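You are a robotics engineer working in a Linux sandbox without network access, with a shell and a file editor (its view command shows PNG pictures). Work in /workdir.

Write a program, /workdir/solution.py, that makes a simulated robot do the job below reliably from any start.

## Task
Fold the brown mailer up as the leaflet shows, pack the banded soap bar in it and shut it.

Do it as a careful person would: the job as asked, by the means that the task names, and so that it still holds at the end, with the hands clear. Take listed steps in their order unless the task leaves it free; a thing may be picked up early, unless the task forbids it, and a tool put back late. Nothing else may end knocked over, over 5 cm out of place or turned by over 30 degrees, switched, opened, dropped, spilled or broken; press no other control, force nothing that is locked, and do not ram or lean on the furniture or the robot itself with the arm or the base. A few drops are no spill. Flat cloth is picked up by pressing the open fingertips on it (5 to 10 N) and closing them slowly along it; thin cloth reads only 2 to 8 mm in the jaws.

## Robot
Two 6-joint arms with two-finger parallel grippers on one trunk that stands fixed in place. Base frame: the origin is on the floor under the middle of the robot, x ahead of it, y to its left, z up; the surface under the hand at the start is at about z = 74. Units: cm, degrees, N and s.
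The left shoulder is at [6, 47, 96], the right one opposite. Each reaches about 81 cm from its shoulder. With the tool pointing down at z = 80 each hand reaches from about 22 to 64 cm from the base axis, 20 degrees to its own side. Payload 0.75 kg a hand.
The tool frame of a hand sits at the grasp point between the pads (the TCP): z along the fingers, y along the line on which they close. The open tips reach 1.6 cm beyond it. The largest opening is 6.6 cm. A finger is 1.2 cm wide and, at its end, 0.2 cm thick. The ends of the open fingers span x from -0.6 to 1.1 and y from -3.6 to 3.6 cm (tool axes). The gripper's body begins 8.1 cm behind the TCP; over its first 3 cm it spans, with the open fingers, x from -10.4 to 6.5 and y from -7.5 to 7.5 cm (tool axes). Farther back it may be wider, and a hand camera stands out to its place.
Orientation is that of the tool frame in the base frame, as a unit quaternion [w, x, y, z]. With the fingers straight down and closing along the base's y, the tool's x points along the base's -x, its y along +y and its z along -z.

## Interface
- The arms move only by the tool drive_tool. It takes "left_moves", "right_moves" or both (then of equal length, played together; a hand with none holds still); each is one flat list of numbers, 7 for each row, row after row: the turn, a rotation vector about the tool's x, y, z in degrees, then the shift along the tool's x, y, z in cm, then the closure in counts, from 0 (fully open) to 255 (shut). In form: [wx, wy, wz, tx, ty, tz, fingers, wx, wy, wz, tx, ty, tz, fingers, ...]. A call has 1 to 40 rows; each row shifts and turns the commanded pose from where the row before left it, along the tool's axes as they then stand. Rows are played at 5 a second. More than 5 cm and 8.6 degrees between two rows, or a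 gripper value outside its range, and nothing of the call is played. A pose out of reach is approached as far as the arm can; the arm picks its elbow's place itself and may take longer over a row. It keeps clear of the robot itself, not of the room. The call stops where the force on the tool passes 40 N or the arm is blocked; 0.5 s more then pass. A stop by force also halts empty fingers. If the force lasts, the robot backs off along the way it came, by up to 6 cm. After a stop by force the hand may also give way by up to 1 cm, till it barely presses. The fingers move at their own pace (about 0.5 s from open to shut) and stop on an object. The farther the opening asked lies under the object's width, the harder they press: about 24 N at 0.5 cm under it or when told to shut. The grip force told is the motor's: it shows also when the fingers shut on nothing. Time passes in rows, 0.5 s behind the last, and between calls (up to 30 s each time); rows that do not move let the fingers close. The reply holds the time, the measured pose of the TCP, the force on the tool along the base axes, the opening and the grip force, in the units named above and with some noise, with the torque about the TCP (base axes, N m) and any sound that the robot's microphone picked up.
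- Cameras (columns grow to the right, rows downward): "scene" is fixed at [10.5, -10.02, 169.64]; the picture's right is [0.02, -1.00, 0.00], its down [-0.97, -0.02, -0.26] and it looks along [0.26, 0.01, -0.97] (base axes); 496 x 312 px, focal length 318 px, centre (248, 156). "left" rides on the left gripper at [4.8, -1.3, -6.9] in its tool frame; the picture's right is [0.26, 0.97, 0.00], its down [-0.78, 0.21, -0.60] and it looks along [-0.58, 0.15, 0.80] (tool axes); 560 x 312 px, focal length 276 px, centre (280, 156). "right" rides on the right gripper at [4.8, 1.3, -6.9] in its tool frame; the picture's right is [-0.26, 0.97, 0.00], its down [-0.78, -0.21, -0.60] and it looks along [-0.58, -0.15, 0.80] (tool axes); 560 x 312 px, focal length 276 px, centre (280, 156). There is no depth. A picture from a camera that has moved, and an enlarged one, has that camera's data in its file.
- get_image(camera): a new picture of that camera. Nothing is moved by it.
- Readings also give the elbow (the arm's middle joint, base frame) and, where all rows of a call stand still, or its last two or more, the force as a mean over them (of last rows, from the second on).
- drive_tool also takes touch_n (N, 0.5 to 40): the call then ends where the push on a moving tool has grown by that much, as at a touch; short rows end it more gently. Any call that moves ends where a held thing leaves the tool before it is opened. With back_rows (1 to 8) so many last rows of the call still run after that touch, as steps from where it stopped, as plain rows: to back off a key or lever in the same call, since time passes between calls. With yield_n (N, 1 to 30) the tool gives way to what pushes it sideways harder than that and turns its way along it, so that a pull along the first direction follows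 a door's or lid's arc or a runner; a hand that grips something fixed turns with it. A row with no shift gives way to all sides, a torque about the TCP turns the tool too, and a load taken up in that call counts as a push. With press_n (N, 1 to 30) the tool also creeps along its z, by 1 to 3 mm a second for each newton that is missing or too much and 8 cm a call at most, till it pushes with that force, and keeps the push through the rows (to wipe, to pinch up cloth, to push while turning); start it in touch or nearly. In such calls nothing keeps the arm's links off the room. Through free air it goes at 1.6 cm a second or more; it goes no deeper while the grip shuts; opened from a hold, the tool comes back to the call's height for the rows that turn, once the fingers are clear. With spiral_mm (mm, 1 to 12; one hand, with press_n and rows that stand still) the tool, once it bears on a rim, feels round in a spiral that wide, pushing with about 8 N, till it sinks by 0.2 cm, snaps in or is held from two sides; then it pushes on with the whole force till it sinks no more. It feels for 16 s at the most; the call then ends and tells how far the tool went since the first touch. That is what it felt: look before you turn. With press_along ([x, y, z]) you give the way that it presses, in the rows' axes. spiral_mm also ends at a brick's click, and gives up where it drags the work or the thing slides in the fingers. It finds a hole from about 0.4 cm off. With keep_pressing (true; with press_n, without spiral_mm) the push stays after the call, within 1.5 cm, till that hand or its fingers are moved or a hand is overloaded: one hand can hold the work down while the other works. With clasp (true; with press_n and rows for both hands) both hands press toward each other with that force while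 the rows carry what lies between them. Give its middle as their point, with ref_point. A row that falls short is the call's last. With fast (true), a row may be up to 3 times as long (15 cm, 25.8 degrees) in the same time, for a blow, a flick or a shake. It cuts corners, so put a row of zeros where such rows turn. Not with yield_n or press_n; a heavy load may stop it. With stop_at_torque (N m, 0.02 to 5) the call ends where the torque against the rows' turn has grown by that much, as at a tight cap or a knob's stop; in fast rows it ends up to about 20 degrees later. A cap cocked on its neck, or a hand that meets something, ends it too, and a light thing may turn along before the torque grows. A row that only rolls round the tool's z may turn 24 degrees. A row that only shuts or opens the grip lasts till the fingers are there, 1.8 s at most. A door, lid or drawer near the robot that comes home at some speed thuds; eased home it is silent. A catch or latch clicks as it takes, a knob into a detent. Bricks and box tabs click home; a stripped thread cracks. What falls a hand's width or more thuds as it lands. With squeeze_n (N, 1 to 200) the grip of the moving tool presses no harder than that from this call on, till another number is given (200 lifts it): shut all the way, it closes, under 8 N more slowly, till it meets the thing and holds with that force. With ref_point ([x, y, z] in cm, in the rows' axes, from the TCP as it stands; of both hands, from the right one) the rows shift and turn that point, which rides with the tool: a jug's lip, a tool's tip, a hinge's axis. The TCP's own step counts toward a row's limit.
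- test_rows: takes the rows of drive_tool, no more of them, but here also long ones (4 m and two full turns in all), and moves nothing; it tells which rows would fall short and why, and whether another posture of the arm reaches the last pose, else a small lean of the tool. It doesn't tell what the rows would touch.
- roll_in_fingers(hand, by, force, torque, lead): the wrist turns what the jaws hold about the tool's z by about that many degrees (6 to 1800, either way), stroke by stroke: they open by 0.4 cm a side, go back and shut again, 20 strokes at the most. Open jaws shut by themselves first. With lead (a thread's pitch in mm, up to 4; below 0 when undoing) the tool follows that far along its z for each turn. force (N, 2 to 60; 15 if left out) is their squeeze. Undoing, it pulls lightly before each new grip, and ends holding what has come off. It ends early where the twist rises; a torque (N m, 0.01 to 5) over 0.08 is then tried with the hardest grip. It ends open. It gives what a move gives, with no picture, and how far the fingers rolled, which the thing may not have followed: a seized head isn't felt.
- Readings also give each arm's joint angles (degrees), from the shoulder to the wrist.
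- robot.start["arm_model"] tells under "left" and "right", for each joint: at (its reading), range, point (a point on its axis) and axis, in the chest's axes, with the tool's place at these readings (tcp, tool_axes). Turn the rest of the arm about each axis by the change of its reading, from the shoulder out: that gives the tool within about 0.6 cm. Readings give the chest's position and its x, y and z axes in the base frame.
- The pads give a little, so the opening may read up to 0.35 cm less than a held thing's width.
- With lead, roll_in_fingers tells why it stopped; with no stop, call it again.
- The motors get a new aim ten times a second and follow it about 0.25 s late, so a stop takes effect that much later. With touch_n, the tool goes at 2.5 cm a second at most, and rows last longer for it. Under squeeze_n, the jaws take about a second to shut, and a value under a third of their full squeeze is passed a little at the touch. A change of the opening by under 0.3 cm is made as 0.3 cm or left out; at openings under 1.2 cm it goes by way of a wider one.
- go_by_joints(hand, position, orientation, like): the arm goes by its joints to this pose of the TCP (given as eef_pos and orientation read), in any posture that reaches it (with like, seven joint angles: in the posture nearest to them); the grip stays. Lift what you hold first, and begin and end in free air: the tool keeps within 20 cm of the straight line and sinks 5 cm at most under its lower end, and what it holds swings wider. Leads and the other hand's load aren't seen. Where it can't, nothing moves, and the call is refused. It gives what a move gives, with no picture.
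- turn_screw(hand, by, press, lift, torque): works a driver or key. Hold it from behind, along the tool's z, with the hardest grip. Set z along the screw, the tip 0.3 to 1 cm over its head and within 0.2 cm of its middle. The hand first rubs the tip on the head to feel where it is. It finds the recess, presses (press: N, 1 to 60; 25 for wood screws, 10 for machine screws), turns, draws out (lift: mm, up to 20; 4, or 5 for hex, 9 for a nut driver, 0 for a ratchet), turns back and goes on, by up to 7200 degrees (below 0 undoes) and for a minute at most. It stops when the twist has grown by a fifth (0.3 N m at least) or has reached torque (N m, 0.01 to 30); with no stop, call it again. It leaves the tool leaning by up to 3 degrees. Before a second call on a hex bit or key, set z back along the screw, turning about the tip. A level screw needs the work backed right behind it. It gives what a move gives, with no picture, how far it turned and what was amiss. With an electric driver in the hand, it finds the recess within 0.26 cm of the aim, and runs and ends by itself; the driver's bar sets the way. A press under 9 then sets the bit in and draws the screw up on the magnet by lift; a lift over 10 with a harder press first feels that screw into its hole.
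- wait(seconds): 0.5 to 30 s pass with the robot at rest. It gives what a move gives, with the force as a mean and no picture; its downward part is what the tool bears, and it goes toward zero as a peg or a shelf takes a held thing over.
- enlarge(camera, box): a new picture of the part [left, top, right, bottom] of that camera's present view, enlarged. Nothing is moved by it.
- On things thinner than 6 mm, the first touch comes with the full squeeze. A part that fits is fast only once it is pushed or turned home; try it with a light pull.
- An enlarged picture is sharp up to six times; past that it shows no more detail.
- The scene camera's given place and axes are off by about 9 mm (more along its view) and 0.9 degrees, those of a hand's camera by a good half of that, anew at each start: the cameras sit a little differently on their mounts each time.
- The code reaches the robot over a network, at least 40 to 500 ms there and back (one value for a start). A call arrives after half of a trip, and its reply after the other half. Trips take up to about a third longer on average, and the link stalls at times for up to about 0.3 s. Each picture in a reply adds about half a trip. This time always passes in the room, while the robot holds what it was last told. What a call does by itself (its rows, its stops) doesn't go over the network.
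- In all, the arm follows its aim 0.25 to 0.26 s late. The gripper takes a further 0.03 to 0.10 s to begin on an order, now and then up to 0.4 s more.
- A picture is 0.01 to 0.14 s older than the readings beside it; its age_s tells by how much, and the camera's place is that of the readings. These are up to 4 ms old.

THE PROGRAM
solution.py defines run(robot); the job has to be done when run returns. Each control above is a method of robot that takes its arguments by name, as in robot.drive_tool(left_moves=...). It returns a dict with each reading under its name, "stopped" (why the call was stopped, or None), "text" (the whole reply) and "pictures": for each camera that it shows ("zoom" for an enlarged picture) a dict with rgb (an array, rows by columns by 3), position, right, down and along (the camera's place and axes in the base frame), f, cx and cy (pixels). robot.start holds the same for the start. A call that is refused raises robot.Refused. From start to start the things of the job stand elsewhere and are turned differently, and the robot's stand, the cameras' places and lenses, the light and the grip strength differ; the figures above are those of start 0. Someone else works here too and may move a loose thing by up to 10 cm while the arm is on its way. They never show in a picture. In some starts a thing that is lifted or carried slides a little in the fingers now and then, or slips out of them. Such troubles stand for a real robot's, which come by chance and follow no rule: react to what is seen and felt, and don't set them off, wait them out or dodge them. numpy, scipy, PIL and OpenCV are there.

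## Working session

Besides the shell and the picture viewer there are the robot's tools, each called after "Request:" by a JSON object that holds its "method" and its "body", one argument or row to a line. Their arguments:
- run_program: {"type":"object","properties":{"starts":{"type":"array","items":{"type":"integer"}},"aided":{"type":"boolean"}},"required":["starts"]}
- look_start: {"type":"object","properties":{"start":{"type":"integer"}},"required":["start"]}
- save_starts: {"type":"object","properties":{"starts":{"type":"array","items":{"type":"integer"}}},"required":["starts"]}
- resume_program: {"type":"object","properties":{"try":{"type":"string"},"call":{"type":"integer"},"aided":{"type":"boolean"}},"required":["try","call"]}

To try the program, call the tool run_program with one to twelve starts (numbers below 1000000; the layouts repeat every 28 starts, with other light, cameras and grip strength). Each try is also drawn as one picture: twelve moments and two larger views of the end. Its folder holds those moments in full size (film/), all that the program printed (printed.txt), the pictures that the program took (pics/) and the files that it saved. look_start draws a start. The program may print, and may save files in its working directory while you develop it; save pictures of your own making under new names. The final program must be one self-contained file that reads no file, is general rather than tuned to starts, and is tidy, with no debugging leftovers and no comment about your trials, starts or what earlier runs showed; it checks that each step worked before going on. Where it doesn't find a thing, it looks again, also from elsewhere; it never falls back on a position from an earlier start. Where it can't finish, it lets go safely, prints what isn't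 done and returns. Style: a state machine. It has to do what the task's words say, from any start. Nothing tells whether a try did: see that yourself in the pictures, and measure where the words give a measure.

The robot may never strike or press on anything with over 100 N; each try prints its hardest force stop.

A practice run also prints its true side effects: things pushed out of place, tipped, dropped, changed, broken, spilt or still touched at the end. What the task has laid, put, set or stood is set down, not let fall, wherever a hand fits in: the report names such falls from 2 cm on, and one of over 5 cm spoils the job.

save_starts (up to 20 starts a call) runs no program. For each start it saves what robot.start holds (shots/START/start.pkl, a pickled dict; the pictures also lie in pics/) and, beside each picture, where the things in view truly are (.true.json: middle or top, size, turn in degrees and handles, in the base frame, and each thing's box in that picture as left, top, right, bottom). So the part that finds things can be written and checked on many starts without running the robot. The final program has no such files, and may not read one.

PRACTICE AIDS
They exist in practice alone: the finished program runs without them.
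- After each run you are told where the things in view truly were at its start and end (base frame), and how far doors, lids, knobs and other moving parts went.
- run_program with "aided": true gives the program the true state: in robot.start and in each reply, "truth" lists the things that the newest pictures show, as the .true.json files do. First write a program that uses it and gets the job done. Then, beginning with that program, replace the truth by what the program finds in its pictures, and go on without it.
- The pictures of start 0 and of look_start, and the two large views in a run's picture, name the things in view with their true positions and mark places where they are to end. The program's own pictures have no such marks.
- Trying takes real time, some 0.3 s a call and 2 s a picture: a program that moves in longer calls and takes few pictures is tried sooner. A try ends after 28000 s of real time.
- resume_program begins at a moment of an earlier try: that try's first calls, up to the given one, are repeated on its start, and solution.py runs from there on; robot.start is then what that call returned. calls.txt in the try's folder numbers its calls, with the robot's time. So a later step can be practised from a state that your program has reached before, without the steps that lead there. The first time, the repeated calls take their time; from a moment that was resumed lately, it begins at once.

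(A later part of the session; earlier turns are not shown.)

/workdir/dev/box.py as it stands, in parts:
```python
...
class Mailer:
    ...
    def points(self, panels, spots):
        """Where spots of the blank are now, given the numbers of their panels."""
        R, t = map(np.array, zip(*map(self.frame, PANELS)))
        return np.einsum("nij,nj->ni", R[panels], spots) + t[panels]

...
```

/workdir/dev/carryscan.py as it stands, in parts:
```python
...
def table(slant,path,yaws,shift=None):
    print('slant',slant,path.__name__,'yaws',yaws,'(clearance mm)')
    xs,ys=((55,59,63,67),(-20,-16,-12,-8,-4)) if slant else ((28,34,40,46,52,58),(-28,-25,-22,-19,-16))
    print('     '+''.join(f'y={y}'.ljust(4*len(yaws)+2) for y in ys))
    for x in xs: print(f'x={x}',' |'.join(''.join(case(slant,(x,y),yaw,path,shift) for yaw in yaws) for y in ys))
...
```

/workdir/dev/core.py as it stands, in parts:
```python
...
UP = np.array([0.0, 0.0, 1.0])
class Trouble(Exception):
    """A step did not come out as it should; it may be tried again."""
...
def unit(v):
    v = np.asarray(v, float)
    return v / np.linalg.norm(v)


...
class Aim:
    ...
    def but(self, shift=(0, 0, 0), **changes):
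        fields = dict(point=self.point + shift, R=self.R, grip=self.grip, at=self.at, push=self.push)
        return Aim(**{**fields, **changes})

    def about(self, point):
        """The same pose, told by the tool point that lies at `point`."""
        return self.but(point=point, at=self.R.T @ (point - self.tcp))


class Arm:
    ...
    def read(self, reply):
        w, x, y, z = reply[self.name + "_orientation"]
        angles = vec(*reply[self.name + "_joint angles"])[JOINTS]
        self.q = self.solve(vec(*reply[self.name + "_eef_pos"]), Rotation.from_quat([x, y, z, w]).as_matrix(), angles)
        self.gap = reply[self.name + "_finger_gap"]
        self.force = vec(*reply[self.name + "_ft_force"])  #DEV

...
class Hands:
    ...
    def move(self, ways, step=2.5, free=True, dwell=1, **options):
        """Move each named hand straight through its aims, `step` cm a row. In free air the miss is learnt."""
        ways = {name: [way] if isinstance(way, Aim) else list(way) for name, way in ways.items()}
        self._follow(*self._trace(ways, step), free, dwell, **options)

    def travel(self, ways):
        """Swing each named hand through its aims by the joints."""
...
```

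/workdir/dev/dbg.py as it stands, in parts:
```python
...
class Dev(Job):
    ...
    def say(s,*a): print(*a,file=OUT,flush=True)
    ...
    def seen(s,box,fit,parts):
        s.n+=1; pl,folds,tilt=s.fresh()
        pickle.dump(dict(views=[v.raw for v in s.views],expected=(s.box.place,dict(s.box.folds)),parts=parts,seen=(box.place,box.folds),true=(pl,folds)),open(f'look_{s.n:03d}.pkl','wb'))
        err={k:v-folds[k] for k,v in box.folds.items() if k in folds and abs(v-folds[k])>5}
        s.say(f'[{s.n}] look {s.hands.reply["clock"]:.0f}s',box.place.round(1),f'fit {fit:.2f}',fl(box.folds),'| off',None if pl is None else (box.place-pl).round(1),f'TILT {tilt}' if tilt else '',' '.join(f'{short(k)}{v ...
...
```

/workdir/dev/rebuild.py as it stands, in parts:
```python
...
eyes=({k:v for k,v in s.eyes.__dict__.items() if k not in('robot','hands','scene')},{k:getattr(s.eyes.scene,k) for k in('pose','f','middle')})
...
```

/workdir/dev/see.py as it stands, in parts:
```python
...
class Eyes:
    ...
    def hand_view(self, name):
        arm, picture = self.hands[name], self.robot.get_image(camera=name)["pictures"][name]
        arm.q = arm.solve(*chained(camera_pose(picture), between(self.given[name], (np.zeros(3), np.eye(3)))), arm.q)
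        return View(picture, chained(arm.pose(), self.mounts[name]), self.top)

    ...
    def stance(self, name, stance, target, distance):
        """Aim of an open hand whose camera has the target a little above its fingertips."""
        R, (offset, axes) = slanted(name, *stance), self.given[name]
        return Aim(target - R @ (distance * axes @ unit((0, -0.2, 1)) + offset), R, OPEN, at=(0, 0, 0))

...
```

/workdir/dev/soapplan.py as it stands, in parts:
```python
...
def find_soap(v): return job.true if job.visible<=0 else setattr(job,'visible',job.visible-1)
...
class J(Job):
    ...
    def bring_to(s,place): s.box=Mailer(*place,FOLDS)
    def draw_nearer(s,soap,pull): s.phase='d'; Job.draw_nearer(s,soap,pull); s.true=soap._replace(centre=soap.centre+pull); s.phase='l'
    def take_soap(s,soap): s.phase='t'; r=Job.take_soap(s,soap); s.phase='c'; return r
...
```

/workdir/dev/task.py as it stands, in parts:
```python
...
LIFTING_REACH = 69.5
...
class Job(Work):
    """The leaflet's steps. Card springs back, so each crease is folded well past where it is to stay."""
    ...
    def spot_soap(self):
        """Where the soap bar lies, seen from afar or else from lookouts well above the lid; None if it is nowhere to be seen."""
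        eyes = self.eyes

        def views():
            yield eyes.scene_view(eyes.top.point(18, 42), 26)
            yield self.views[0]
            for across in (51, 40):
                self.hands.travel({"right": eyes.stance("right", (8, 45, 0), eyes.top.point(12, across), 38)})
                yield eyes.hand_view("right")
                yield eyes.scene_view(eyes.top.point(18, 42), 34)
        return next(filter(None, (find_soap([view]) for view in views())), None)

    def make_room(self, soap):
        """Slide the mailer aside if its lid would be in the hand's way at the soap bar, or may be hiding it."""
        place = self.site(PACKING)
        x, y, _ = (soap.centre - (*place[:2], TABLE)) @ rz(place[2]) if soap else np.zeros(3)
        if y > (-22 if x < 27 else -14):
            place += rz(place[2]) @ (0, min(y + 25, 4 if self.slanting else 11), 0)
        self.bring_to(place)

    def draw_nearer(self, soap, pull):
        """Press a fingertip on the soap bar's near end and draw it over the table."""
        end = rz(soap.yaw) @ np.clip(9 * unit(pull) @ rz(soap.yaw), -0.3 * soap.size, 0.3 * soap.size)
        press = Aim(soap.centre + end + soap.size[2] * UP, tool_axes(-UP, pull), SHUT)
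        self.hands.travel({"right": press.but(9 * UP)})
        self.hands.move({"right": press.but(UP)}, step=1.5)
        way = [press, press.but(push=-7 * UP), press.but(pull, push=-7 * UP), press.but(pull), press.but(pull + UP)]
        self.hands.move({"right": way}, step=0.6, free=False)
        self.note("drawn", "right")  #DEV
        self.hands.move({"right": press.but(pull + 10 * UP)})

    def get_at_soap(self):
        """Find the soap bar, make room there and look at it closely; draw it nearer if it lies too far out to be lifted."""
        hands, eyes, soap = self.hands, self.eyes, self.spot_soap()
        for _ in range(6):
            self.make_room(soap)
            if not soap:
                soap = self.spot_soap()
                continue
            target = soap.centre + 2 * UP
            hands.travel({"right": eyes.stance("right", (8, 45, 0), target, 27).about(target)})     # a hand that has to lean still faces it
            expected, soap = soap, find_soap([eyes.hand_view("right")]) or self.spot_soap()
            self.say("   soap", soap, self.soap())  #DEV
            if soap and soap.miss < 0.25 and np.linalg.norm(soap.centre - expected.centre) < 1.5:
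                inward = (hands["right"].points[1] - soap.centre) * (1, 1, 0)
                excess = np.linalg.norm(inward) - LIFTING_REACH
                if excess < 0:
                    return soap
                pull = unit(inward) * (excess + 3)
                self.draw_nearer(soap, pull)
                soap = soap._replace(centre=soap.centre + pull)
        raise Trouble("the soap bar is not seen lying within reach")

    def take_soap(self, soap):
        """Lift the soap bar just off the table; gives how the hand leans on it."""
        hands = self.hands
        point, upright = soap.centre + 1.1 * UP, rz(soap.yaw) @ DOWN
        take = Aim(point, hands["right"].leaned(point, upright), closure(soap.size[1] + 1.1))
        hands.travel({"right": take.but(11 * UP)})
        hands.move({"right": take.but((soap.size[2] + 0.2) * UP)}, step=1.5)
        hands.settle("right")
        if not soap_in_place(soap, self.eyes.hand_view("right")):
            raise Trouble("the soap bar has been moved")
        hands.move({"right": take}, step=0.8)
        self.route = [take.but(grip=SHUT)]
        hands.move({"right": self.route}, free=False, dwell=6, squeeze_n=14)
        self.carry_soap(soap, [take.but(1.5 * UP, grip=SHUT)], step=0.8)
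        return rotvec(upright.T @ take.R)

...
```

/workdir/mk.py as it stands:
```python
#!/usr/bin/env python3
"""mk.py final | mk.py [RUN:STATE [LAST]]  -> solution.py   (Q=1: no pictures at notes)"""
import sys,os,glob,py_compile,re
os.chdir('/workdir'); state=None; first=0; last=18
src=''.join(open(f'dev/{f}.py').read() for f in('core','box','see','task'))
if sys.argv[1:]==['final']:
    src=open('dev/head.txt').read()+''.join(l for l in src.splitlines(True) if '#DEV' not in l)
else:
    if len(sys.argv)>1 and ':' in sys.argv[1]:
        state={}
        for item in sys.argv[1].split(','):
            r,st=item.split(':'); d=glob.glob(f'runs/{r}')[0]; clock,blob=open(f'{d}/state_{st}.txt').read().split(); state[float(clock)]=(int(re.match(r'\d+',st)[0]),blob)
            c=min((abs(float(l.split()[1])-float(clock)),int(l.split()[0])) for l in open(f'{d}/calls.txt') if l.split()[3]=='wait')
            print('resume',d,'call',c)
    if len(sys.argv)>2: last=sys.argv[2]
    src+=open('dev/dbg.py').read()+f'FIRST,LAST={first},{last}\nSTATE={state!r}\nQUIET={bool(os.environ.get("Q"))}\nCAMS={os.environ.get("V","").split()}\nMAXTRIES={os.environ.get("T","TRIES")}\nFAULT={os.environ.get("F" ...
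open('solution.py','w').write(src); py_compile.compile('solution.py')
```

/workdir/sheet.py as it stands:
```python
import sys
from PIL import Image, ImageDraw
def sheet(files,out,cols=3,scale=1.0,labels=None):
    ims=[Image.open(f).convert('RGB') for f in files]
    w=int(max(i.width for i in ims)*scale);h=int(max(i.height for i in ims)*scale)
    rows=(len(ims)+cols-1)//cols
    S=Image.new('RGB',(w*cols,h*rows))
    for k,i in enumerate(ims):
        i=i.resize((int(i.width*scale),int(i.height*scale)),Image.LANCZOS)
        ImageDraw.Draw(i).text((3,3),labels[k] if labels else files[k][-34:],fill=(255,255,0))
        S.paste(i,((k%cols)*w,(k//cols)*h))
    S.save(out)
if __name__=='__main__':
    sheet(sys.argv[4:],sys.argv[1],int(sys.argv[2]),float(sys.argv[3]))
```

```bash
cd /workdir && python3 - <<'E'
def sub(path,a,b):
    s=open(path).read(); assert s.count(a)==1,(s.count(a),a); open(path,'w').write(s.replace(a,b))
def span(path,a,b,new):
    s=open(path).read(); i=s.index(a); j=s.index(b,i); open(path,'w').write(s[:i]+new+s[j:])
sub('dev/task.py','yield self.views[0]','yield eyes.hand_view("left")')
sub('dev/task.py','"""Where the soap bar lies, seen from afar or else from lookouts well above the lid; None if it is nowhere to be seen."""','"""Find the soap bar from afar, or else from lookouts well above the lid; None if it is nowhere to be seen."""')
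span('dev/task.py','    def get_at_soap(self):','    def take_soap(self, soap):','''    def size_up(self, soap):
        """Look at the soap bar closely from above; a hand that has to lean for this still faces it."""
        target = soap.centre + 2 * UP
        self.hands.travel({"right": self.eyes.stance("right", (8, 45, 0), target, 27).about(target)})
        return find_soap([self.eyes.hand_view("right")])

    def get_at_soap(self):
        """Find the soap bar, make room there and measure it; draw it nearer if it lies too far out to be lifted."""
        soap = None
        for _ in range(6):
            expected = soap or self.spot_soap()
            self.make_room(expected)
            soap = expected and self.size_up(expected)
            self.say("   soap", expected and expected.centre, soap, self.soap())  #DEV
            if soap and soap.miss < 0.25 and np.linalg.norm(soap.centre - expected.centre) < 1.5:
                inward = (self.hands["right"].points[1] - soap.centre) * (1, 1, 0)
                excess = np.linalg.norm(inward) - LIFTING_REACH
                if excess < 0:
                    return soap
                soap = self.draw_nearer(soap, unit(inward) * (excess + 3))
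        raise Trouble("the soap bar is not seen lying within reach")

''')
sub('dev/task.py','''        self.hands.move({"right": press.but(pull + 10 * UP)})
''','''        self.hands.move({"right": press.but(pull + 10 * UP)})
        return soap._replace(centre=soap.centre + pull)
''')
sub('dev/task.py','''near end and draw it over the table."""''','''near end and draw it over the table; gives it as it should then lie."""''')
sub('dev/soapplan.py',"Job.draw_nearer(s,soap,pull); s.true=soap._replace(centre=soap.centre+pull); s.phase='l'","s.true=Job.draw_nearer(s,soap,pull); s.phase='l'; return s.true")
E
python3 dev/soapplan.py "[(1,25,(61,67),(-14,-5),0),(1,25,(62,),(-13,),7)]"; python3 dev/rebuild.py 145_start435 >/dev/null; echo "843.4 $(cut -d' ' -f2 runs/145_start435/state_12.txt)" > /tmp/st && mv /tmp/st runs/145_start435/state_12.txt; Q=1 ./mk.py 145_start435:12 13
```

```text
slant 1 yaw 25 hidden 0 (clearance mm, phase, least q5)   y= (-14, -5)
x=61 30  23  | 13c 13 
x=67 30  12  | 30  22d
slant 1 yaw 25 hidden 7 (clearance mm, phase, least q5)   y= (-13,)
x=62 30  22 
resume runs/145_start435 call (38.299999999999955, 385)
```

Request:
{"method": "resume_program", "body": {
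  "try": "145_start435",
  "call": 407,
  "aided": true
}}

```text
start 435: the program ran to its end; ended at 1023 s after 102 calls; force stops 0; side effects: none; picture: runs/148_start435/film.png
truly, at the start (base frame, cm): brown mailer middle [42.1, 7.3, 74.1], turned -63.0 degrees; banded soap bar middle [62.3, -13.3, 75.5], turned 25.0 degrees; brown mailer inside top [42.5, 7.5, 74.3], turned -63.0 degrees; brown mailer left wall top middle [35.5, 20.4, 74.1], turned to -0.0 degrees (shut 90.0, open 0.0); brown mailer left outer wall middle [36.9, 17.7, 74.1], turned to -0.0 degrees (shut 90.0, open 0.0); brown mailer left inner wall middle [34.1, 23.1, 74.1], turned to -0.0 degrees (shut 90.0, open 0.0); brown mailer left front ear middle [30.4, 13.4, 74.1], turned to -0.0 degrees (shut 90.0, open 0.0); brown mailer left back ear middle [44.2, 20.4, 74.1], turned to 0.0 degrees (shut 90.0, open 0.0); brown mailer right front ear middle [40.1, -5.8, 74.1], turned to -0.0 degrees (shut 90.0, open 0.0); brown mailer left lid wing middle [51.7, 23.1, 74.1], turned to 0.0 degrees (shut 90.0, open 0.0); brown mailer front wall middle [35.1, 3.8, 74.1], turned to 0.0 degrees (shut 90.0, open 0.0); brown mailer back wall middle [49.2, 10.9, 74.1], turned to -0.0 degrees (shut 90.0, open 0.0); brown mailer right wall top middle [48.8, -5.8, 74.1], turned to -0.0 degrees (shut 90.0, open 0.0); brown mailer right outer wall middle [47.4, -3.0, 74.1], turned to -0.0 degrees (shut 90.0, open 0.0); brown mailer right inner wall middle [50.2, -8.4, 74.1], turned to -0.0 degrees (shut 90.0, open 0.0); brown mailer lid middle [56.1, 14.4, 74.1], turned to -0.0 degrees (shut 90.0, open 0.0)
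truly, at the end (base frame, cm): brown mailer middle [36.2, 9.1, 74.1], turned -98.0 degrees; banded soap bar middle [36.4, 10.1, 75.8], turned 81.0 degrees; brown mailer inside top [36.6, 9.0, 74.3], turned -98.0 degrees; brown mailer right lid wing middle [43.3, -1.7, 83.4], turned to -0.3 degrees (shut 90.0, open 0.0); brown mailer left wall top middle [37.4, 17.5, 79.7], turned to 80.4 degrees (shut 90.0, open 0.0); brown mailer right wall top middle [35.0, 0.6, 79.7], turned to 82.7 degrees (shut 90.0, open 0.0); brown mailer left lid wing middle [46.0, 17.5, 83.4], turned to 0.0 degrees (shut 90.0, open 0.0); brown mailer left front ear middle [34.5, 17.9, 76.8], turned to 89.4 degrees (shut 90.0, open 0.0); brown mailer left outer wall middle [37.5, 17.8, 76.9], turned to 89.6 degrees (shut 90.0, open 0.0); brown mailer left inner wall middle [37.4, 17.1, 77.1], turned to 98.8 degrees (shut 90.0, open 0.0); brown mailer right outer wall middle [35.0, 0.3, 76.9], turned to 89.5 degrees (shut 90.0, open 0.0); brown mailer right inner wall middle [35.1, 1.0, 77.1], turned to 96.5 degrees (shut 90.0, open 0.0); brown mailer left back ear middle [40.3, 17.1, 76.8], turned to 89.4 degrees (shut 90.0, open 0.0); brown mailer tuck flap middle [46.9, 7.5, 89.3], turned to 65.8 degrees (shut 90.0, open 0.0); brown mailer lid middle [44.6, 7.9, 83.4], turned to -41.2 degrees (shut 90.0, open 0.0); brown mailer front wall middle [31.1, 9.8, 76.9], turned to 89.5 degrees (shut 90.0, open 0.0)
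truly, parts that move: brown mailer left wall top turns from 90 (shut) to 0 (open) degrees: -0 at the start, -0 to 97.4 on the way, 80.4 at the end; brown mailer left outer wall turns from 90 (shut) to 0 (open) degrees: -0 at the start, -0 to 90.5 on the way, 89.6 at the end; brown mailer left inner wall turns from 90 (shut) to 0 (open) degrees: -0 at the start, -0 to 111.4 on the way, 98.8 at the end; brown mailer left front ear turns from 90 (shut) to 0 (open) degrees: -0 at the start, -12.7 to 148.9 on the way, 89.4 at the end; brown mailer left back ear turns from 90 (shut) to 0 (open) degrees: 0 at the start, -31.5 to 140.5 on the way, 89.4 at the end; brown mailer right front ear turns from 90 (shut) to 0 (open) degrees: -0 at the start, -12.7 to 151.2 on the way, 89.4 at the end; brown mailer left lid wing turns from 90 (shut) to 0 (open) degrees: 0 at the start, 0 to 0 on the way, 0 at the end; brown mailer front wall turns from 90 (shut) to 0 (open) degrees: 0 at the start, 0 to 140.8 on the way, 89.5 at the end
```

```bash
cd /workdir; cut -c1-250 runs/148_start435/out.txt | sed 's/size=array(\[10.5,  5.1,  3. \]), //; s/Soap(centre=array//'; cd runs/148_start435/film; python3 /workdir/sheet.py /tmp/s.png 4 0.4 $(ls | tail -n 4)
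```

```text
[1] look 846s [ 37.    8.2 -10.1] fit 0.92 back=89 front=89 lid=-43 | off [ 1.  -0.5 -1.1]  
== 12 pack the soap bar 
   confirm [-0.05 -0.03  0.14] 0.94
[2] look 877s [37.6 12.1 -9.1] fit 0.95 back=89 front=89 lid=-42 | off [ 1.  -0.5 -1.1]  
   soap [64.17 -5.02 74.  ] ([64.47, -4.91, 74.  ]), yaw=23.551828706782644, miss=0.09301221272270177) (array([63.4, -3.9, 23. ]), 75.5, 0)
  . drawn r miss [-0.3 -0.1 -0.8] F [16 12 -3] gap 0.0 q [35 55 55  2 52  2] dq [-0.   0.6  0.3  0.3 -0.  -0.4]
   soap [59.97 -8.15 74.  ] ([60.3 , -8.16, 74.  ]), yaw=23.616660255717278, miss=0.07278614146659199) (array([59.3, -7.2, 23. ]), 75.5, 0)
   gap 5.04
   gap 5.04
   confirm [-0.04 -0.03  0.02] 0.9
   gap 5.04
   gap 5.04
   confirm [-0.02  0.04 -0.05] 0.81
   gap 5.04
  . down r miss [0.2 0.1 0.6] F [-4 -4  4] gap 5.04
[3] look 938s [37.5 12.  -9. ] fit 0.93 back=89 front=89 lid=-42 | off [ 1.  -0.6 -1. ]  
== 13 fold the tuck flap 
   confirm [-0.05 -0.02  0.14] 0.94
[4] look 966s [37.1  8.5 -8.6] fit 0.92 back=89 front=89 lid=-41 | off [ 1.  -0.5 -0.6]  
   confirm [ 0.01 -0.01  0.1 ] 0.91
  . twisted l miss [0.1 0.  0.3] F [ 5  0 -2] gap 0.19
[5] look 1020s [37.3  8.5 -8.7] fit 0.95 back=89 front=89 lid=-41 tuck=67 | off [ 1.1 -0.6 -0.7]  
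RESULT 14 1023s
```

View /tmp/s.png

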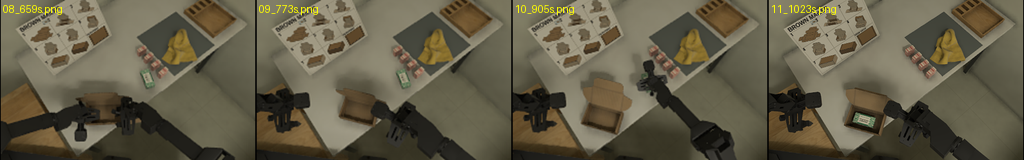

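```bash
cd /workdir && python3 - <<'E'
def sub(path,a,b):
    s=open(path).read(); assert s.count(a)==1,(s.count(a),a); open(path,'w').write(s.replace(a,b))
sub('dev/dbg.py','''    abort=0
''','''    blind=True
    def spot_soap(s):
        global find_soap
        real=find_soap
        if FAULT==('blind',) and s.blind: s.blind=False; find_soap=lambda v:s.say('   blind',(r:=real(v)) and (r.centre,round(r.miss,2)))
        try: return Job.spot_soap(s)
        finally: find_soap=real
    abort=0
''')
E
Q=1 F="('blind',)" ./mk.py 142_start401:12 12
```

```text
resume runs/142_start401 call (0.0, 380)
```

Request:
{"method": "resume_program", "body": {
  "try": "142_start401",
  "call": 380,
  "aided": true
}}

```text
start 401: the program ran to its end; ended at 950 s after 70 calls; force stops 0; side effects: none; picture: runs/149_start401/film.png
truly, at the start (base frame, cm): brown mailer middle [33.7, 0.8, 74.1], turned -55.0 degrees; banded soap bar middle [41.2, -26.3, 75.5], turned -168.0 degrees; brown mailer inside top [34.0, 1.0, 74.3], turned -55.0 degrees; brown mailer left back ear middle [34.0, 14.0, 74.1], turned to 0.0 degrees (shut 90.0, open 0.0); brown mailer left outer wall middle [27.1, 10.3, 74.1], turned to -0.0 degrees (shut 90.0, open 0.0); brown mailer back wall middle [40.2, 5.3, 74.1], turned to -0.0 degrees (shut 90.0, open 0.0); brown mailer left wall top middle [25.3, 12.9, 74.1], turned to -0.0 degrees (shut 90.0, open 0.0); brown mailer left lid wing middle [41.1, 17.7, 74.1], turned to 0.0 degrees (shut 90.0, open 0.0); brown mailer left inner wall middle [23.6, 15.3, 74.1], turned to -0.0 degrees (shut 90.0, open 0.0); brown mailer lid middle [46.6, 9.7, 74.1], turned to -0.0 degrees (shut 90.0, open 0.0); brown mailer left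 front ear middle [21.2, 5.2, 74.1], turned to -0.0 degrees (shut 90.0, open 0.0); brown mailer front wall middle [27.2, -3.7, 74.1], turned to 0.0 degrees (shut 90.0, open 0.0); brown mailer right back ear middle [46.2, -3.6, 74.1], turned to 0.0 degrees (shut 90.0, open 0.0); brown mailer tuck flap middle [52.6, 13.9, 74.1], turned to -0.0 degrees (shut 90.0, open 0.0); brown mailer right outer wall middle [40.3, -8.7, 74.1], turned to -0.0 degrees (shut 90.0, open 0.0); brown mailer right lid wing middle [52.1, 1.8, 74.1], turned to 0.0 degrees (shut 90.0, open 0.0)
truly, at the end (base frame, cm): brown mailer middle [32.6, -2.0, 74.1], turned -90.0 degrees; banded soap bar middle [32.5, -2.5, 75.8], turned -90.0 degrees; brown mailer inside top [33.0, -2.0, 74.3], turned -90.0 degrees; brown mailer right wall top middle [32.5, -10.5, 79.7], turned to 80.8 degrees (shut 90.0, open 0.0); brown mailer right lid wing middle [41.1, -11.7, 83.4], turned to 0.8 degrees (shut 90.0, open 0.0); brown mailer left wall top middle [32.6, 6.5, 79.7], turned to 81.0 degrees (shut 90.0, open 0.0); brown mailer left lid wing middle [41.3, 7.6, 83.3], turned to 0.1 degrees (shut 90.0, open 0.0); brown mailer right outer wall middle [32.5, -10.8, 76.9], turned to 89.6 degrees (shut 90.0, open 0.0); brown mailer right inner wall middle [32.5, -10.1, 77.1], turned to 98.3 degrees (shut 90.0, open 0.0); brown mailer left outer wall middle [32.6, 6.9, 76.9], turned to 89.5 degrees (shut 90.0, open 0.0); brown mailer left inner wall middle [32.6, 6.2, 77.1], turned to 98.2 degrees (shut 90.0, open 0.0); brown mailer lid middle [41.2, -2.0, 83.3], turned to -42.3 degrees (shut 90.0, open 0.0); brown mailer tuck flap middle [46.2, -2.1, 88.7], turned to 0.5 degrees (shut 90.0, open 0.0);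 brown mailer front wall middle [27.4, -1.9, 76.9], turned to 89.6 degrees (shut 90.0, open 0.0); guest soap middle [26.8, -37.0, 76.7], turned -87.0 degrees; guest soap middle [32.8, -37.0, 76.7], turned -92.0 degrees
truly, parts that move: brown mailer left back ear turns from 90 (shut) to 0 (open) degrees: 0 at the start, 0 to 89.4 on the way, 89.4 at the end; brown mailer left outer wall turns from 90 (shut) to 0 (open) degrees: -0 at the start, -0 to 89.5 on the way, 89.5 at the end; brown mailer back wall turns from 90 (shut) to 0 (open) degrees: -0 at the start, -0 to 89.3 on the way, 89.3 at the end; brown mailer left wall top turns from 90 (shut) to 0 (open) degrees: -0 at the start, -0 to 81 on the way, 81 at the end; brown mailer left lid wing turns from 90 (shut) to 0 (open) degrees: 0 at the start, 0 to 0.1 on the way, 0.1 at the end; brown mailer left inner wall turns from 90 (shut) to 0 (open) degrees: -0 at the start, -0 to 98.2 on the way, 98.2 at the end; brown mailer lid turns from 90 (shut) to 0 (open) degrees: -0 at the start, -43 to -0 on the way, -42.3 at the end; brown mailer left front ear turns from 90 (shut) to 0 (open) degrees: -0 at the start, -0 to 89.4 on the way, 89.4 at the end
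```

```bash
cd /workdir && cut -c1-220 runs/149_start401/out.txt | sed 's/size=array(\[10.5,  5.1,  3. \]), //; s/Soap(centre=array//'; Q=1 F="('blind',)" ./mk.py 145_start435:12 12
```

```text
[14] look 830s [32.4 -2.1 -0.5] fit 0.99 back=89 front=89 lid=-43 | off [ 0.  -0.   0.5]  
== 12 pack the soap bar 
   blind (array([ 40.92, -26.54,  74.  ]), 0.11)
   blind (array([ 39.47, -30.58,  74.  ]), 2.42)
   blind (array([ 41.36, -26.23,  74.  ]), 0.04)
   blind (array([ 40.89, -26.51,  74.  ]), 0.17)
   blind (array([ 41.43, -26.4 ,  74.  ]), 0.06)
   blind (array([ 40.85, -26.55,  74.  ]), 0.17)
   confirm [-0.02  0.11  0.18] 0.95
[15] look 868s [32.5  8.9  0.6] fit 0.98 back=89 front=89 lid=-42 | off [-0.   0.1  0.6]  
   soap None None (array([  40.92,  -26.42, -168.05]), 75.5, 0)
   confirm [ 0.04  0.08 -0.04] 0.94
[16] look 899s [32.3 -2.1 -0.2] fit 1.00 back=89 front=89 lid=-42 | off [-0.  -0.  -0.1]  
   soap [ 40.92 -26.54  74.  ] ([ 41.25, -26.3 ,  74.  ]), yaw=12.974844197339095, miss=0.07848649992022645) (array([  40.92,  -26.42, -168.05]), 75.5, 0)
   gap 5.02
   gap 5.02
   confirm [ 0.03  0.05 -0.01] 0.98
   gap 5.02
   gap 5.02
   confirm [ 0.07  0.03 -0.04] 0.84
   gap 5.02
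  . down r miss [-0.  -0.1 -0. ] F [-2 -1  4] gap 5.02
[17] look 946s [32.4 -2.1 -0.2] fit 0.99 back=89 front=89 lid=-42 | off [ 0.   0.  -0.2]  
RESULT 13 950s
resume runs/145_start435 call (38.299999999999955, 385)
```

Request:
{"method": "resume_program", "body": {
  "try": "145_start435",
  "call": 407,
  "aided": true
}}

```text
start 435: the program ran to its end; ended at 944 s after 67 calls; force stops 0; side effects: none; picture: runs/150_start435/film.png
truly, at the start (base frame, cm): brown mailer middle [42.1, 7.3, 74.1], turned -63.0 degrees; banded soap bar middle [62.3, -13.3, 75.5], turned 25.0 degrees; brown mailer inside top [42.5, 7.5, 74.3], turned -63.0 degrees; brown mailer left wall top middle [35.5, 20.4, 74.1], turned to -0.0 degrees (shut 90.0, open 0.0); brown mailer left outer wall middle [36.9, 17.7, 74.1], turned to -0.0 degrees (shut 90.0, open 0.0); brown mailer left inner wall middle [34.1, 23.1, 74.1], turned to -0.0 degrees (shut 90.0, open 0.0); brown mailer left front ear middle [30.4, 13.4, 74.1], turned to -0.0 degrees (shut 90.0, open 0.0); brown mailer left back ear middle [44.2, 20.4, 74.1], turned to 0.0 degrees (shut 90.0, open 0.0); brown mailer right front ear middle [40.1, -5.8, 74.1], turned to -0.0 degrees (shut 90.0, open 0.0); brown mailer left lid wing middle [51.7, 23.1, 74.1], turned to 0.0 degrees (shut 90.0, open 0.0); brown mailer front wall middle [35.1, 3.8, 74.1], turned to 0.0 degrees (shut 90.0, open 0.0); brown mailer back wall middle [49.2, 10.9, 74.1], turned to -0.0 degrees (shut 90.0, open 0.0); brown mailer right wall top middle [48.8, -5.8, 74.1], turned to -0.0 degrees (shut 90.0, open 0.0); brown mailer right outer wall middle [47.4, -3.0, 74.1], turned to -0.0 degrees (shut 90.0, open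 0.0); brown mailer right inner wall middle [50.2, -8.4, 74.1], turned to -0.0 degrees (shut 90.0, open 0.0); brown mailer lid middle [56.1, 14.4, 74.1], turned to -0.0 degrees (shut 90.0, open 0.0)
truly, at the end (base frame, cm): brown mailer middle [36.2, 12.8, 74.1], turned -98.0 degrees; banded soap bar middle [36.5, 14.1, 75.8], turned 81.0 degrees; brown mailer inside top [36.6, 12.8, 74.3], turned -98.0 degrees; brown mailer left wall top middle [37.4, 21.3, 79.7], turned to 80.4 degrees (shut 90.0, open 0.0); brown mailer left lid wing middle [46.1, 21.2, 83.4], turned to 0.0 degrees (shut 90.0, open 0.0); brown mailer left front ear middle [34.5, 21.7, 76.8], turned to 89.4 degrees (shut 90.0, open 0.0); brown mailer left outer wall middle [37.4, 21.6, 76.9], turned to 89.6 degrees (shut 90.0, open 0.0); brown mailer left inner wall middle [37.3, 20.9, 77.1], turned to 98.8 degrees (shut 90.0, open 0.0); brown mailer right lid wing middle [43.4, 2.0, 83.4], turned to 0.2 degrees (shut 90.0, open 0.0); brown mailer left back ear middle [40.3, 20.8, 76.8], turned to 89.4 degrees (shut 90.0, open 0.0); brown mailer right wall top middle [35.0, 4.4, 79.7], turned to 86.8 degrees (shut 90.0, open 0.0); brown mailer lid middle [44.7, 11.6, 83.4], turned to -40.9 degrees (shut 90.0, open 0.0); brown mailer front wall middle [31.1, 13.6, 76.9], turned to 89.0 degrees (shut 90.0, open 0.0); brown mailer tuck flap middle [49.6, 10.9, 88.8], turned to 0.5 degrees (shut 90.0, open 0.0); brown mailer right outer wall middle [35.0, 4.1, 76.9], turned to 89.5 degrees (shut 90.0, open 0.0); brown mailer right inner wall middle [35.1, 4.8, 77.0], turned to 92.4 degrees (shut 90.0, open 0.0)
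truly, parts that move: brown mailer left wall top turns from 90 (shut) to 0 (open) degrees: -0 at the start, -0 to 80.4 on the way, 80.4 at the end; brown mailer left outer wall turns from 90 (shut) to 0 (open) degrees: -0 at the start, -0 to 89.6 on the way, 89.6 at the end; brown mailer left inner wall turns from 90 (shut) to 0 (open) degrees: -0 at the start, -0 to 98.8 on the way, 98.8 at the end; brown mailer left front ear turns from 90 (shut) to 0 (open) degrees: -0 at the start, -0 to 89.4 on the way, 89.4 at the end; brown mailer left back ear turns from 90 (shut) to 0 (open) degrees: 0 at the start, 0 to 89.4 on the way, 89.4 at the end; brown mailer right front ear turns from 90 (shut) to 0 (open) degrees: -0 at the start, -0 to -0 on the way, -0 at the end; brown mailer left lid wing turns from 90 (shut) to 0 (open) degrees: 0 at the start, 0 to 0 on the way, 0 at the end; brown mailer front wall turns from 90 (shut) to 0 (open) degrees: 0 at the start, 0 to 89.2 on the way, 89 at the end
```

```bash
cd /workdir && cut -c1-220 runs/150_start435/out.txt | sed 's/size=array(\[10.5,  5.1,  3. \]), //; s/Soap(centre=array//'
```

```text
[1] look 846s [ 37.    8.2 -10. ] fit 0.92 back=89 front=89 lid=-43 | off [ 1.  -0.5 -1. ]  
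== 12 pack the soap bar 
   blind (array([64.16, -5.03, 74.  ]), 0.11)
   blind (array([70.36, -5.78, 74.  ]), 3.6)
   blind (array([64.42, -4.9 , 74.  ]), 0.14)
   blind (array([64.02, -4.11, 74.  ]), 0.44)
   blind (array([64.52, -4.89, 74.  ]), 0.12)
   blind (array([63.66, -8.07, 74.  ]), 1.58)
   confirm [-0.09 -0.02  0.11] 0.94
[2] look 883s [37.5 12.4 -8.5] fit 0.95 back=89 front=89 lid=-43 | off [ 1.  -0.5 -0.5]  
   soap None None (array([63.4, -3.9, 23. ]), 75.5, 0)
   soap [64.15 -5.03 74.  ] ([64.43, -4.9 , 74.  ]), yaw=23.654786123139814, miss=0.09268848269962826) (array([63.4, -3.9, 23. ]), 75.5, 0)
  . drawn r miss [-0.2 -0.2 -0.9] F [ 5  3 -5] gap 0.0 q [35 55 55  2 52  2] dq [-0.   0.7  0.3 -0.  -0.3  0. ]
   soap [59.96 -8.13 74.  ] ([59.87, -8.32, 74.  ]), yaw=23.077864901316985, miss=0.06711936461628717) (array([59. , -7.4, 22. ]), 75.5, 0)
   gap 5.04
   gap 5.04
   confirm [-0.03 -0.01 -0.04] 0.91
   gap 5.04
   gap 5.04
   confirm [-0.04  0.05 -0.08] 0.83
   gap 5.04
  . down r miss [0.2 0.1 0.7] F [-1 -3  4] gap 5.04
[3] look 941s [37.2 12.3 -8.7] fit 0.95 back=89 front=89 lid=-42 | off [ 1.  -0.5 -0.7]  Rt-6 Ri+7
RESULT 13 944s
```

```bash
cd /workdir && python3 - <<'E'
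def sub(path,a,b):
    s=open(path).read(); assert s.count(a)==1,(s.count(a),a); open(path,'w').write(s.replace(a,b))
sub('dev/task.py','''            yield eyes.hand_view("left")
''','')
E
python3 dev/soapplan.py "[(1,25,(61,67),(-14,-5),0),(1,25,(62,),(-13,),6)]" && ./mk.py final && cp solution.py final_151.py && grep -n -i -E "DEV|\.say\(|\.note\(|\.seen\(|truth|open\(|\.begin\(|anchor|pickle|sight_soap" solution.py; diff final_145.py final_151.py | grep '^>' | cut -c1-170
```

```text
slant 1 yaw 25 hidden 0 (clearance mm, phase, least q5)   y= (-14, -5)
x=61 30  23  | 13c 13 
x=67 30  12  | 30  22d
slant 1 yaw 25 hidden 6 (clearance mm, phase, least q5)   y= (-13,)
x=62 30  22 
>             short = "out of reach" in self.reply["text"]
>             if short or stop and not (row and self.agree()):
>                 if short:
>                     self.agree()
>                 raise Trouble(stop or "a pose was out of reach")
>         """Move the mailer to where both hands can work on it, unless it is there."""
>         for slack in (0.5 if exactly else 1.0, 1.0, 1.5, 2.0):
>                 return
> # How far from the shoulder the soap bar may lie for a leaning hand to lift it
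> LIFTING_REACH = 69.5
>     def spot_soap(self):
>         """Find the soap bar from afar, or else from lookouts well above the lid; None if it is nowhere to be seen."""
>         eyes = self.eyes
> 
>         def views():
>             yield eyes.scene_view(eyes.top.point(18, 42), 26)
>             for across in (51, 40):
>                 self.hands.travel({"right": eyes.stance("right", (8, 45, 0), eyes.top.point(12, across), 38)})
>                 yield eyes.hand_view("right")
>                 yield eyes.scene_view(eyes.top.point(18, 42), 34)
>         return next(filter(None, (find_soap([view]) for view in views())), None)
>         if y > (-22 if x < 27 else -14):
>         self.bring_to(place)
> 
>     def draw_nearer(self, soap, pull):
>         """Press a fingertip on the soap bar's near end and draw it over the table; gives it as it should then lie."""
>         end = rz(soap.yaw) @ np.clip(9 * unit(pull) @ rz(soap.yaw), -0.3 * soap.size, 0.3 * soap.size)
>         press = Aim(soap.centre + end + soap.size[2] * UP, tool_axes(-UP, pull), SHUT)
>         self.hands.travel({"right": press.but(9 * UP)})
>         self.hands.move({"right": press.but(UP)}, step=1.5)
>         way = [press, press.but(push=-7 * UP), press.but(pull, push=-7 * UP), press.but(pull), press.but(pull + UP)]
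>         self.hands.move({"right": way}, step=0.6, free=False)
>         self.hands.move({"right": press.but(pull + 10 * UP)})
>         return soap._replace(centre=soap.centre + pull)
> 
>     def size_up(self, soap):
>         """Look at the soap bar closely from above; a hand that has to lean for this still faces it."""
>         target = soap.centre + 2 * UP
>         self.hands.travel({"right": self.eyes.stance("right", (8, 45, 0), target, 27).about(target)})
>         return find_soap([self.eyes.hand_view("right")])
> 
>     def get_at_soap(self):
>         """Find the soap bar, make room there and measure it; draw it nearer if it lies too far out to be lifted."""
>         soap = None
>         for _ in range(6):
>             expected = soap or self.spot_soap()
>             self.make_room(expected)
>             soap = expected and self.size_up(expected)
>             if soap and soap.miss < 0.25 and np.linalg.norm(soap.centre - expected.centre) < 1.5:
>                 inward = (self.hands["right"].points[1] - soap.centre) * (1, 1, 0)
>                 excess = np.linalg.norm(inward) - LIFTING_REACH
>                 if excess < 0:
>                     return soap
>                 soap = self.draw_nearer(soap, unit(inward) * (excess + 3))
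>         raise Trouble("the soap bar is not seen lying within reach")
>         soap = self.get_at_soap()
```

Request:
{"method": "run_program", "body": {
  "starts": [422,423,424,425,426,427,428,429,430,431,463,475]
}}

```text
start 422: the program ran to its end; ended at 1047 s after 579 calls; force stops 0; side effects: none; picture: runs/151_start422/film.png
truly, at the start (base frame, cm): brown mailer middle [31.6, -8.0, 74.1], turned -67.0 degrees; banded soap bar middle [47.4, -28.9, 75.5], turned 5.0 degrees; brown mailer inside top [32.0, -7.9, 74.3], turned -67.0 degrees; brown mailer left back ear middle [34.5, 4.9, 74.1], turned to 0.0 degrees (shut 90.0, open 0.0); brown mailer left outer wall middle [27.0, 2.6, 74.1], turned to -0.0 degrees (shut 90.0, open 0.0); brown mailer left lid wing middle [42.2, 7.1, 74.1], turned to 0.0 degrees (shut 90.0, open 0.0); brown mailer left wall top middle [25.8, 5.4, 74.1], turned to -0.0 degrees (shut 90.0, open 0.0); brown mailer back wall middle [38.9, -4.9, 74.1], turned to -0.0 degrees (shut 90.0, open 0.0); brown mailer left inner wall middle [24.6, 8.2, 74.1], turned to -0.0 degrees (shut 90.0, open 0.0); brown mailer lid middle [46.0, -1.8, 74.1], turned to -0.0 degrees (shut 90.0, open 0.0); guest soap middle [38.8, -37.0, 76.7], turned -88.0 degrees; guest soap middle [44.8, -37.0, 76.7], turned -93.0 degrees; brown mailer left front ear middle [20.2, -1.3, 74.1], turned to -0.0 degrees (shut 90.0, open 0.0); guest soap middle [32.8, -37.0, 76.7], turned -92.0 degrees; brown mailer front wall middle [24.4, -11.2, 74.1], turned to 0.0 degrees (shut 90.0, open 0.0); brown mailer tuck flap middle [52.7, 1.1, 74.1], turned to -0.0 degrees (shut 90.0, open 0.0)
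truly, at the end (base frame, cm): brown mailer middle [32.3, -1.9, 74.1], turned -90.0 degrees; banded soap bar middle [56.9, -31.2, 75.5], turned 4.0 degrees; brown mailer inside top [32.7, -1.9, 74.3], turned -90.0 degrees; brown mailer right wall top middle [32.2, -10.4, 79.7], turned to 80.4 degrees (shut 90.0, open 0.0); brown mailer right lid wing middle [40.9, -11.6, 83.4], turned to 1.2 degrees (shut 90.0, open 0.0); brown mailer left wall top middle [32.3, 6.6, 79.7], turned to 80.3 degrees (shut 90.0, open 0.0); brown mailer right outer wall middle [32.2, -10.7, 76.9], turned to 89.6 degrees (shut 90.0, open 0.0); brown mailer right inner wall middle [32.2, -10.0, 77.1], turned to 98.8 degrees (shut 90.0, open 0.0); brown mailer left lid wing middle [41.0, 7.8, 83.3], turned to 0.4 degrees (shut 90.0, open 0.0); brown mailer right back ear middle [35.2, -10.4, 76.8], turned to 89.4 degrees (shut 90.0, open 0.0); brown mailer left outer wall middle [32.3, 7.0, 76.9], turned to 89.6 degrees (shut 90.0, open 0.0); brown mailer left inner wall middle [32.3, 6.3, 77.1], turned to 98.8 degrees (shut 90.0, open 0.0); brown mailer lid middle [40.9, -1.9, 83.3], turned to -42.4 degrees (shut 90.0, open 0.0); brown mailer tuck flap middle [46.0, -1.9, 88.7], turned to 1.1 degrees (shut 90.0, open 0.0); brown mailer front wall middle [27.1, -1.9, 76.9], turned to 88.9 degrees (shut 90.0, open 0.0); guest soap middle [26.8, -37.0, 76.7], turned -87.0 degrees
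truly, parts that move: brown mailer left back ear turns from 90 (shut) to 0 (open) degrees: 0 at the start, -25.5 to 138 on the way, 89.4 at the end; brown mailer left outer wall turns from 90 (shut) to 0 (open) degrees: -0 at the start, -0 to 90.5 on the way, 89.6 at the end; brown mailer left lid wing turns from 90 (shut) to 0 (open) degrees: 0 at the start, 0 to 0.4 on the way, 0.4 at the end; brown mailer left wall top turns from 90 (shut) to 0 (open) degrees: -0 at the start, -0 to 93.8 on the way, 80.3 at the end; brown mailer back wall turns from 90 (shut) to 0 (open) degrees: -0 at the start, -0 to 147 on the way, 89.1 at the end; brown mailer left inner wall turns from 90 (shut) to 0 (open) degrees: -0 at the start, -0 to 111.3 on the way, 98.8 at the end; brown mailer lid turns from 90 (shut) to 0 (open) degrees: -0 at the start, -74.4 to 16.5 on the way, -42.4 at the end; brown mailer left front ear turns from 90 (shut) to 0 (open) degrees: -0 at the start, -11.2 to 148.1 on the way, 89.4 at the end
pack the soap bar: the soap bar has been moved
pack the soap bar: the soap bar is not seen lying within reach
pack the soap bar: the soap bar is not seen lying within reach
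pack the soap bar: the soap bar is not seen lying within reach
pack the soap bar: the soap bar is not seen lying within reach
pack the soap bar: the soap bar is not seen lying within reach
pack the soap bar: the soap bar is not seen lying within reach
not done: pack the soap bar, fold the tuck flap, turn the wings in, fold the right wing, fold the left wing, bring the lid forward, shut the lid

start 423: the program ran to its end; ended at 1237 s after 620 calls; force stops 0; side effects: none; picture: runs/151_start423/film.png
truly, at the start (base frame, cm): brown mailer middle [32.3, 0.9, 74.1], turned -122.0 degrees; banded soap bar middle [32.6, -26.7, 75.5], turned -7.0 degrees; brown mailer inside top [32.6, 0.7, 74.3], turned -122.0 degrees; brown mailer right lid wing middle [40.4, -15.6, 74.1], turned to 0.0 degrees (shut 90.0, open 0.0); brown mailer right back ear middle [33.2, -12.3, 74.1], turned to 0.0 degrees (shut 90.0, open 0.0); guest soap middle [38.8, -37.0, 76.7], turned -88.0 degrees; guest soap middle [32.8, -37.0, 76.7], turned -92.0 degrees; brown mailer right wall top middle [24.5, -11.5, 74.1], turned to -0.0 degrees (shut 90.0, open 0.0); brown mailer right inner wall middle [22.9, -14.1, 74.1], turned to -0.0 degrees (shut 90.0, open 0.0); brown mailer right outer wall middle [26.1, -8.9, 74.1], turned to -0.0 degrees (shut 90.0, open 0.0); brown mailer lid middle [45.5, -7.4, 74.1], turned to -0.0 degrees (shut 90.0, open 0.0); guest soap middle [44.8, -37.0, 76.7], turned -93.0 degrees; guest soap middle [26.8, -37.0, 76.7], turned -87.0 degrees; brown mailer back wall middle [39.0, -3.3, 74.1], turned to -0.0 degrees (shut 90.0, open 0.0); brown mailer tuck flap middle [51.8, -11.3, 74.1], turned to -0.0 degrees (shut 90.0, open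 0.0); brown mailer front wall middle [25.6, 5.1, 74.1], turned to 0.0 degrees (shut 90.0, open 0.0)
truly, at the end (base frame, cm): brown mailer middle [32.9, -3.2, 74.1], turned -89.0 degrees; guest soap middle [32.8, -37.0, 76.7], turned -92.0 degrees; guest soap middle [26.8, -37.0, 76.7], turned -87.0 degrees; guest soap middle [38.8, -37.0, 76.7], turned -88.0 degrees; guest soap middle [44.8, -37.0, 76.7], turned -93.0 degrees; brown mailer right wall top middle [33.0, -11.7, 79.7], turned to 80.2 degrees (shut 90.0, open 0.0); brown mailer right outer wall middle [33.0, -12.1, 76.9], turned to 89.6 degrees (shut 90.0, open 0.0); brown mailer right inner wall middle [33.0, -11.3, 77.1], turned to 98.9 degrees (shut 90.0, open 0.0); brown mailer left wall top middle [32.8, 5.3, 79.7], turned to 81.4 degrees (shut 90.0, open 0.0); brown mailer left outer wall middle [32.8, 5.6, 76.9], turned to 89.6 degrees (shut 90.0, open 0.0); brown mailer left inner wall middle [32.8, 4.9, 77.1], turned to 97.8 degrees (shut 90.0, open 0.0); brown mailer lid middle [32.9, -3.2, 79.4], turned to 91.5 degrees (shut 90.0, open 0.0); brown mailer front wall middle [27.7, -3.3, 76.9], turned to 89.3 degrees (shut 90.0, open 0.0); brown mailer tuck flap middle [28.0, -3.3, 76.8], turned to 88.0 degrees (shut 90.0, open 0.0); brown mailer back wall middle [38.0, -3.1, 76.9], turned to 91.2 degrees (shut 90.0, open 0.0); washcloth middle [34.1, -57.7, 76.0], its own corners [[35.4, -57.5, 74.5], [42.8, -65.9, 74.5], [22.0, -57.0, 74.5], [34.5, -43.8, 74.6]], 40% lying open
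truly, parts that move: brown mailer right lid wing turns from 90 (shut) to 0 (open) degrees: 0 at the start, 0 to 164.7 on the way, 94.5 at the end; brown mailer right back ear turns from 90 (shut) to 0 (open) degrees: 0 at the start, -28.7 to 139.8 on the way, 89.5 at the end; brown mailer right wall top turns from 90 (shut) to 0 (open) degrees: -0 at the start, -0.3 to 98.2 on the way, 80.2 at the end; brown mailer right inner wall turns from 90 (shut) to 0 (open) degrees: -0 at the start, -0 to 111.2 on the way, 98.9 at the end; brown mailer right outer wall turns from 90 (shut) to 0 (open) degrees: -0 at the start, -0.1 to 90.5 on the way, 89.6 at the end; brown mailer lid turns from 90 (shut) to 0 (open) degrees: -0 at the start, -76.3 to 91.5 on the way, 91.5 at the end; brown mailer back wall turns from 90 (shut) to 0 (open) degrees: -0 at the start, -0 to 148.5 on the way, 91.2 at the end; brown mailer tuck flap turns from 90 (shut) to 0 (open) degrees: -0 at the start, -0.3 to 121.2 on the way, 88 at the end
the soap bar is packed and the mailer is shut

start 424: the program ran to its end; ended at 1207 s after 540 calls; force stops 0; side effects: none; picture: runs/151_start424/film.png
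truly, at the start (base frame, cm): brown mailer middle [33.5, -5.4, 74.1], turned -75.0 degrees; banded soap bar middle [48.6, -24.6, 75.5], turned 178.0 degrees; brown mailer inside top [33.9, -5.3, 74.3], turned -75.0 degrees; guest soap middle [38.8, -37.0, 76.7], turned -88.0 degrees; guest soap middle [32.8, -37.0, 76.7], turned -92.0 degrees; brown mailer right inner wall middle [38.2, -22.4, 74.1], turned to -0.0 degrees (shut 90.0, open 0.0); guest soap middle [44.8, -37.0, 76.7], turned -93.0 degrees; brown mailer right wall top middle [37.4, -19.5, 74.1], turned to -0.0 degrees (shut 90.0, open 0.0); guest soap middle [26.8, -37.0, 76.7], turned -87.0 degrees; brown mailer right outer wall middle [36.6, -16.5, 74.1], turned to -0.0 degrees (shut 90.0, open 0.0); brown mailer right front ear middle [28.9, -17.8, 74.1], turned to -0.0 degrees (shut 90.0, open 0.0); brown mailer right back ear middle [43.9, -13.6, 74.1], turned to 0.0 degrees (shut 90.0, open 0.0); brown mailer left outer wall middle [30.4, 5.8, 74.1], turned to -0.0 degrees (shut 90.0, open 0.0); brown mailer left front ear middle [23.2, 2.9, 74.1], turned to -0.0 degrees (shut 90.0, open 0.0); brown mailer left wall top middle [29.6, 8.8, 74.1], turned to -0.0 degrees (shut 90.0, open 0.0); brown mailer left inner wall middle [28.8, 11.7, 74.1], turned to -0.0 degrees (shut 90.0, open 0.0)
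truly, at the end (base frame, cm): brown mailer middle [32.7, -3.9, 74.1], turned -92.0 degrees; guest soap middle [32.8, -37.0, 76.7], turned -92.0 degrees; guest soap middle [26.8, -37.0, 76.7], turned -87.0 degrees; guest soap middle [38.8, -37.0, 76.7], turned -88.0 degrees; brown mailer right wall top middle [32.4, -12.4, 79.7], turned to 80.2 degrees (shut 90.0, open 0.0); guest soap middle [44.8, -37.0, 76.7], turned -93.0 degrees; brown mailer right outer wall middle [32.4, -12.7, 76.9], turned to 89.6 degrees (shut 90.0, open 0.0); brown mailer right inner wall middle [32.5, -12.0, 77.1], turned to 98.9 degrees (shut 90.0, open 0.0); brown mailer right lid wing middle [32.5, -11.4, 77.4], turned to 95.0 degrees (shut 90.0, open 0.0); brown mailer left wall top middle [33.0, 4.6, 79.7], turned to 82.6 degrees (shut 90.0, open 0.0); brown mailer left outer wall middle [33.0, 5.0, 76.9], turned to 89.5 degrees (shut 90.0, open 0.0); brown mailer lid middle [32.8, -3.9, 79.4], turned to 91.3 degrees (shut 90.0, open 0.0); brown mailer left inner wall middle [33.0, 4.2, 77.1], turned to 96.6 degrees (shut 90.0, open 0.0); brown mailer tuck flap middle [27.8, -3.7, 76.8], turned to 88.2 degrees (shut 90.0, open 0.0); brown mailer front wall middle [27.5, -3.7, 76.9], turned to 89.1 degrees (shut 90.0, open 0.0); brown mailer back wall middle [37.8, -4.1, 76.9], turned to 91.4 degrees (shut 90.0, open 0.0)
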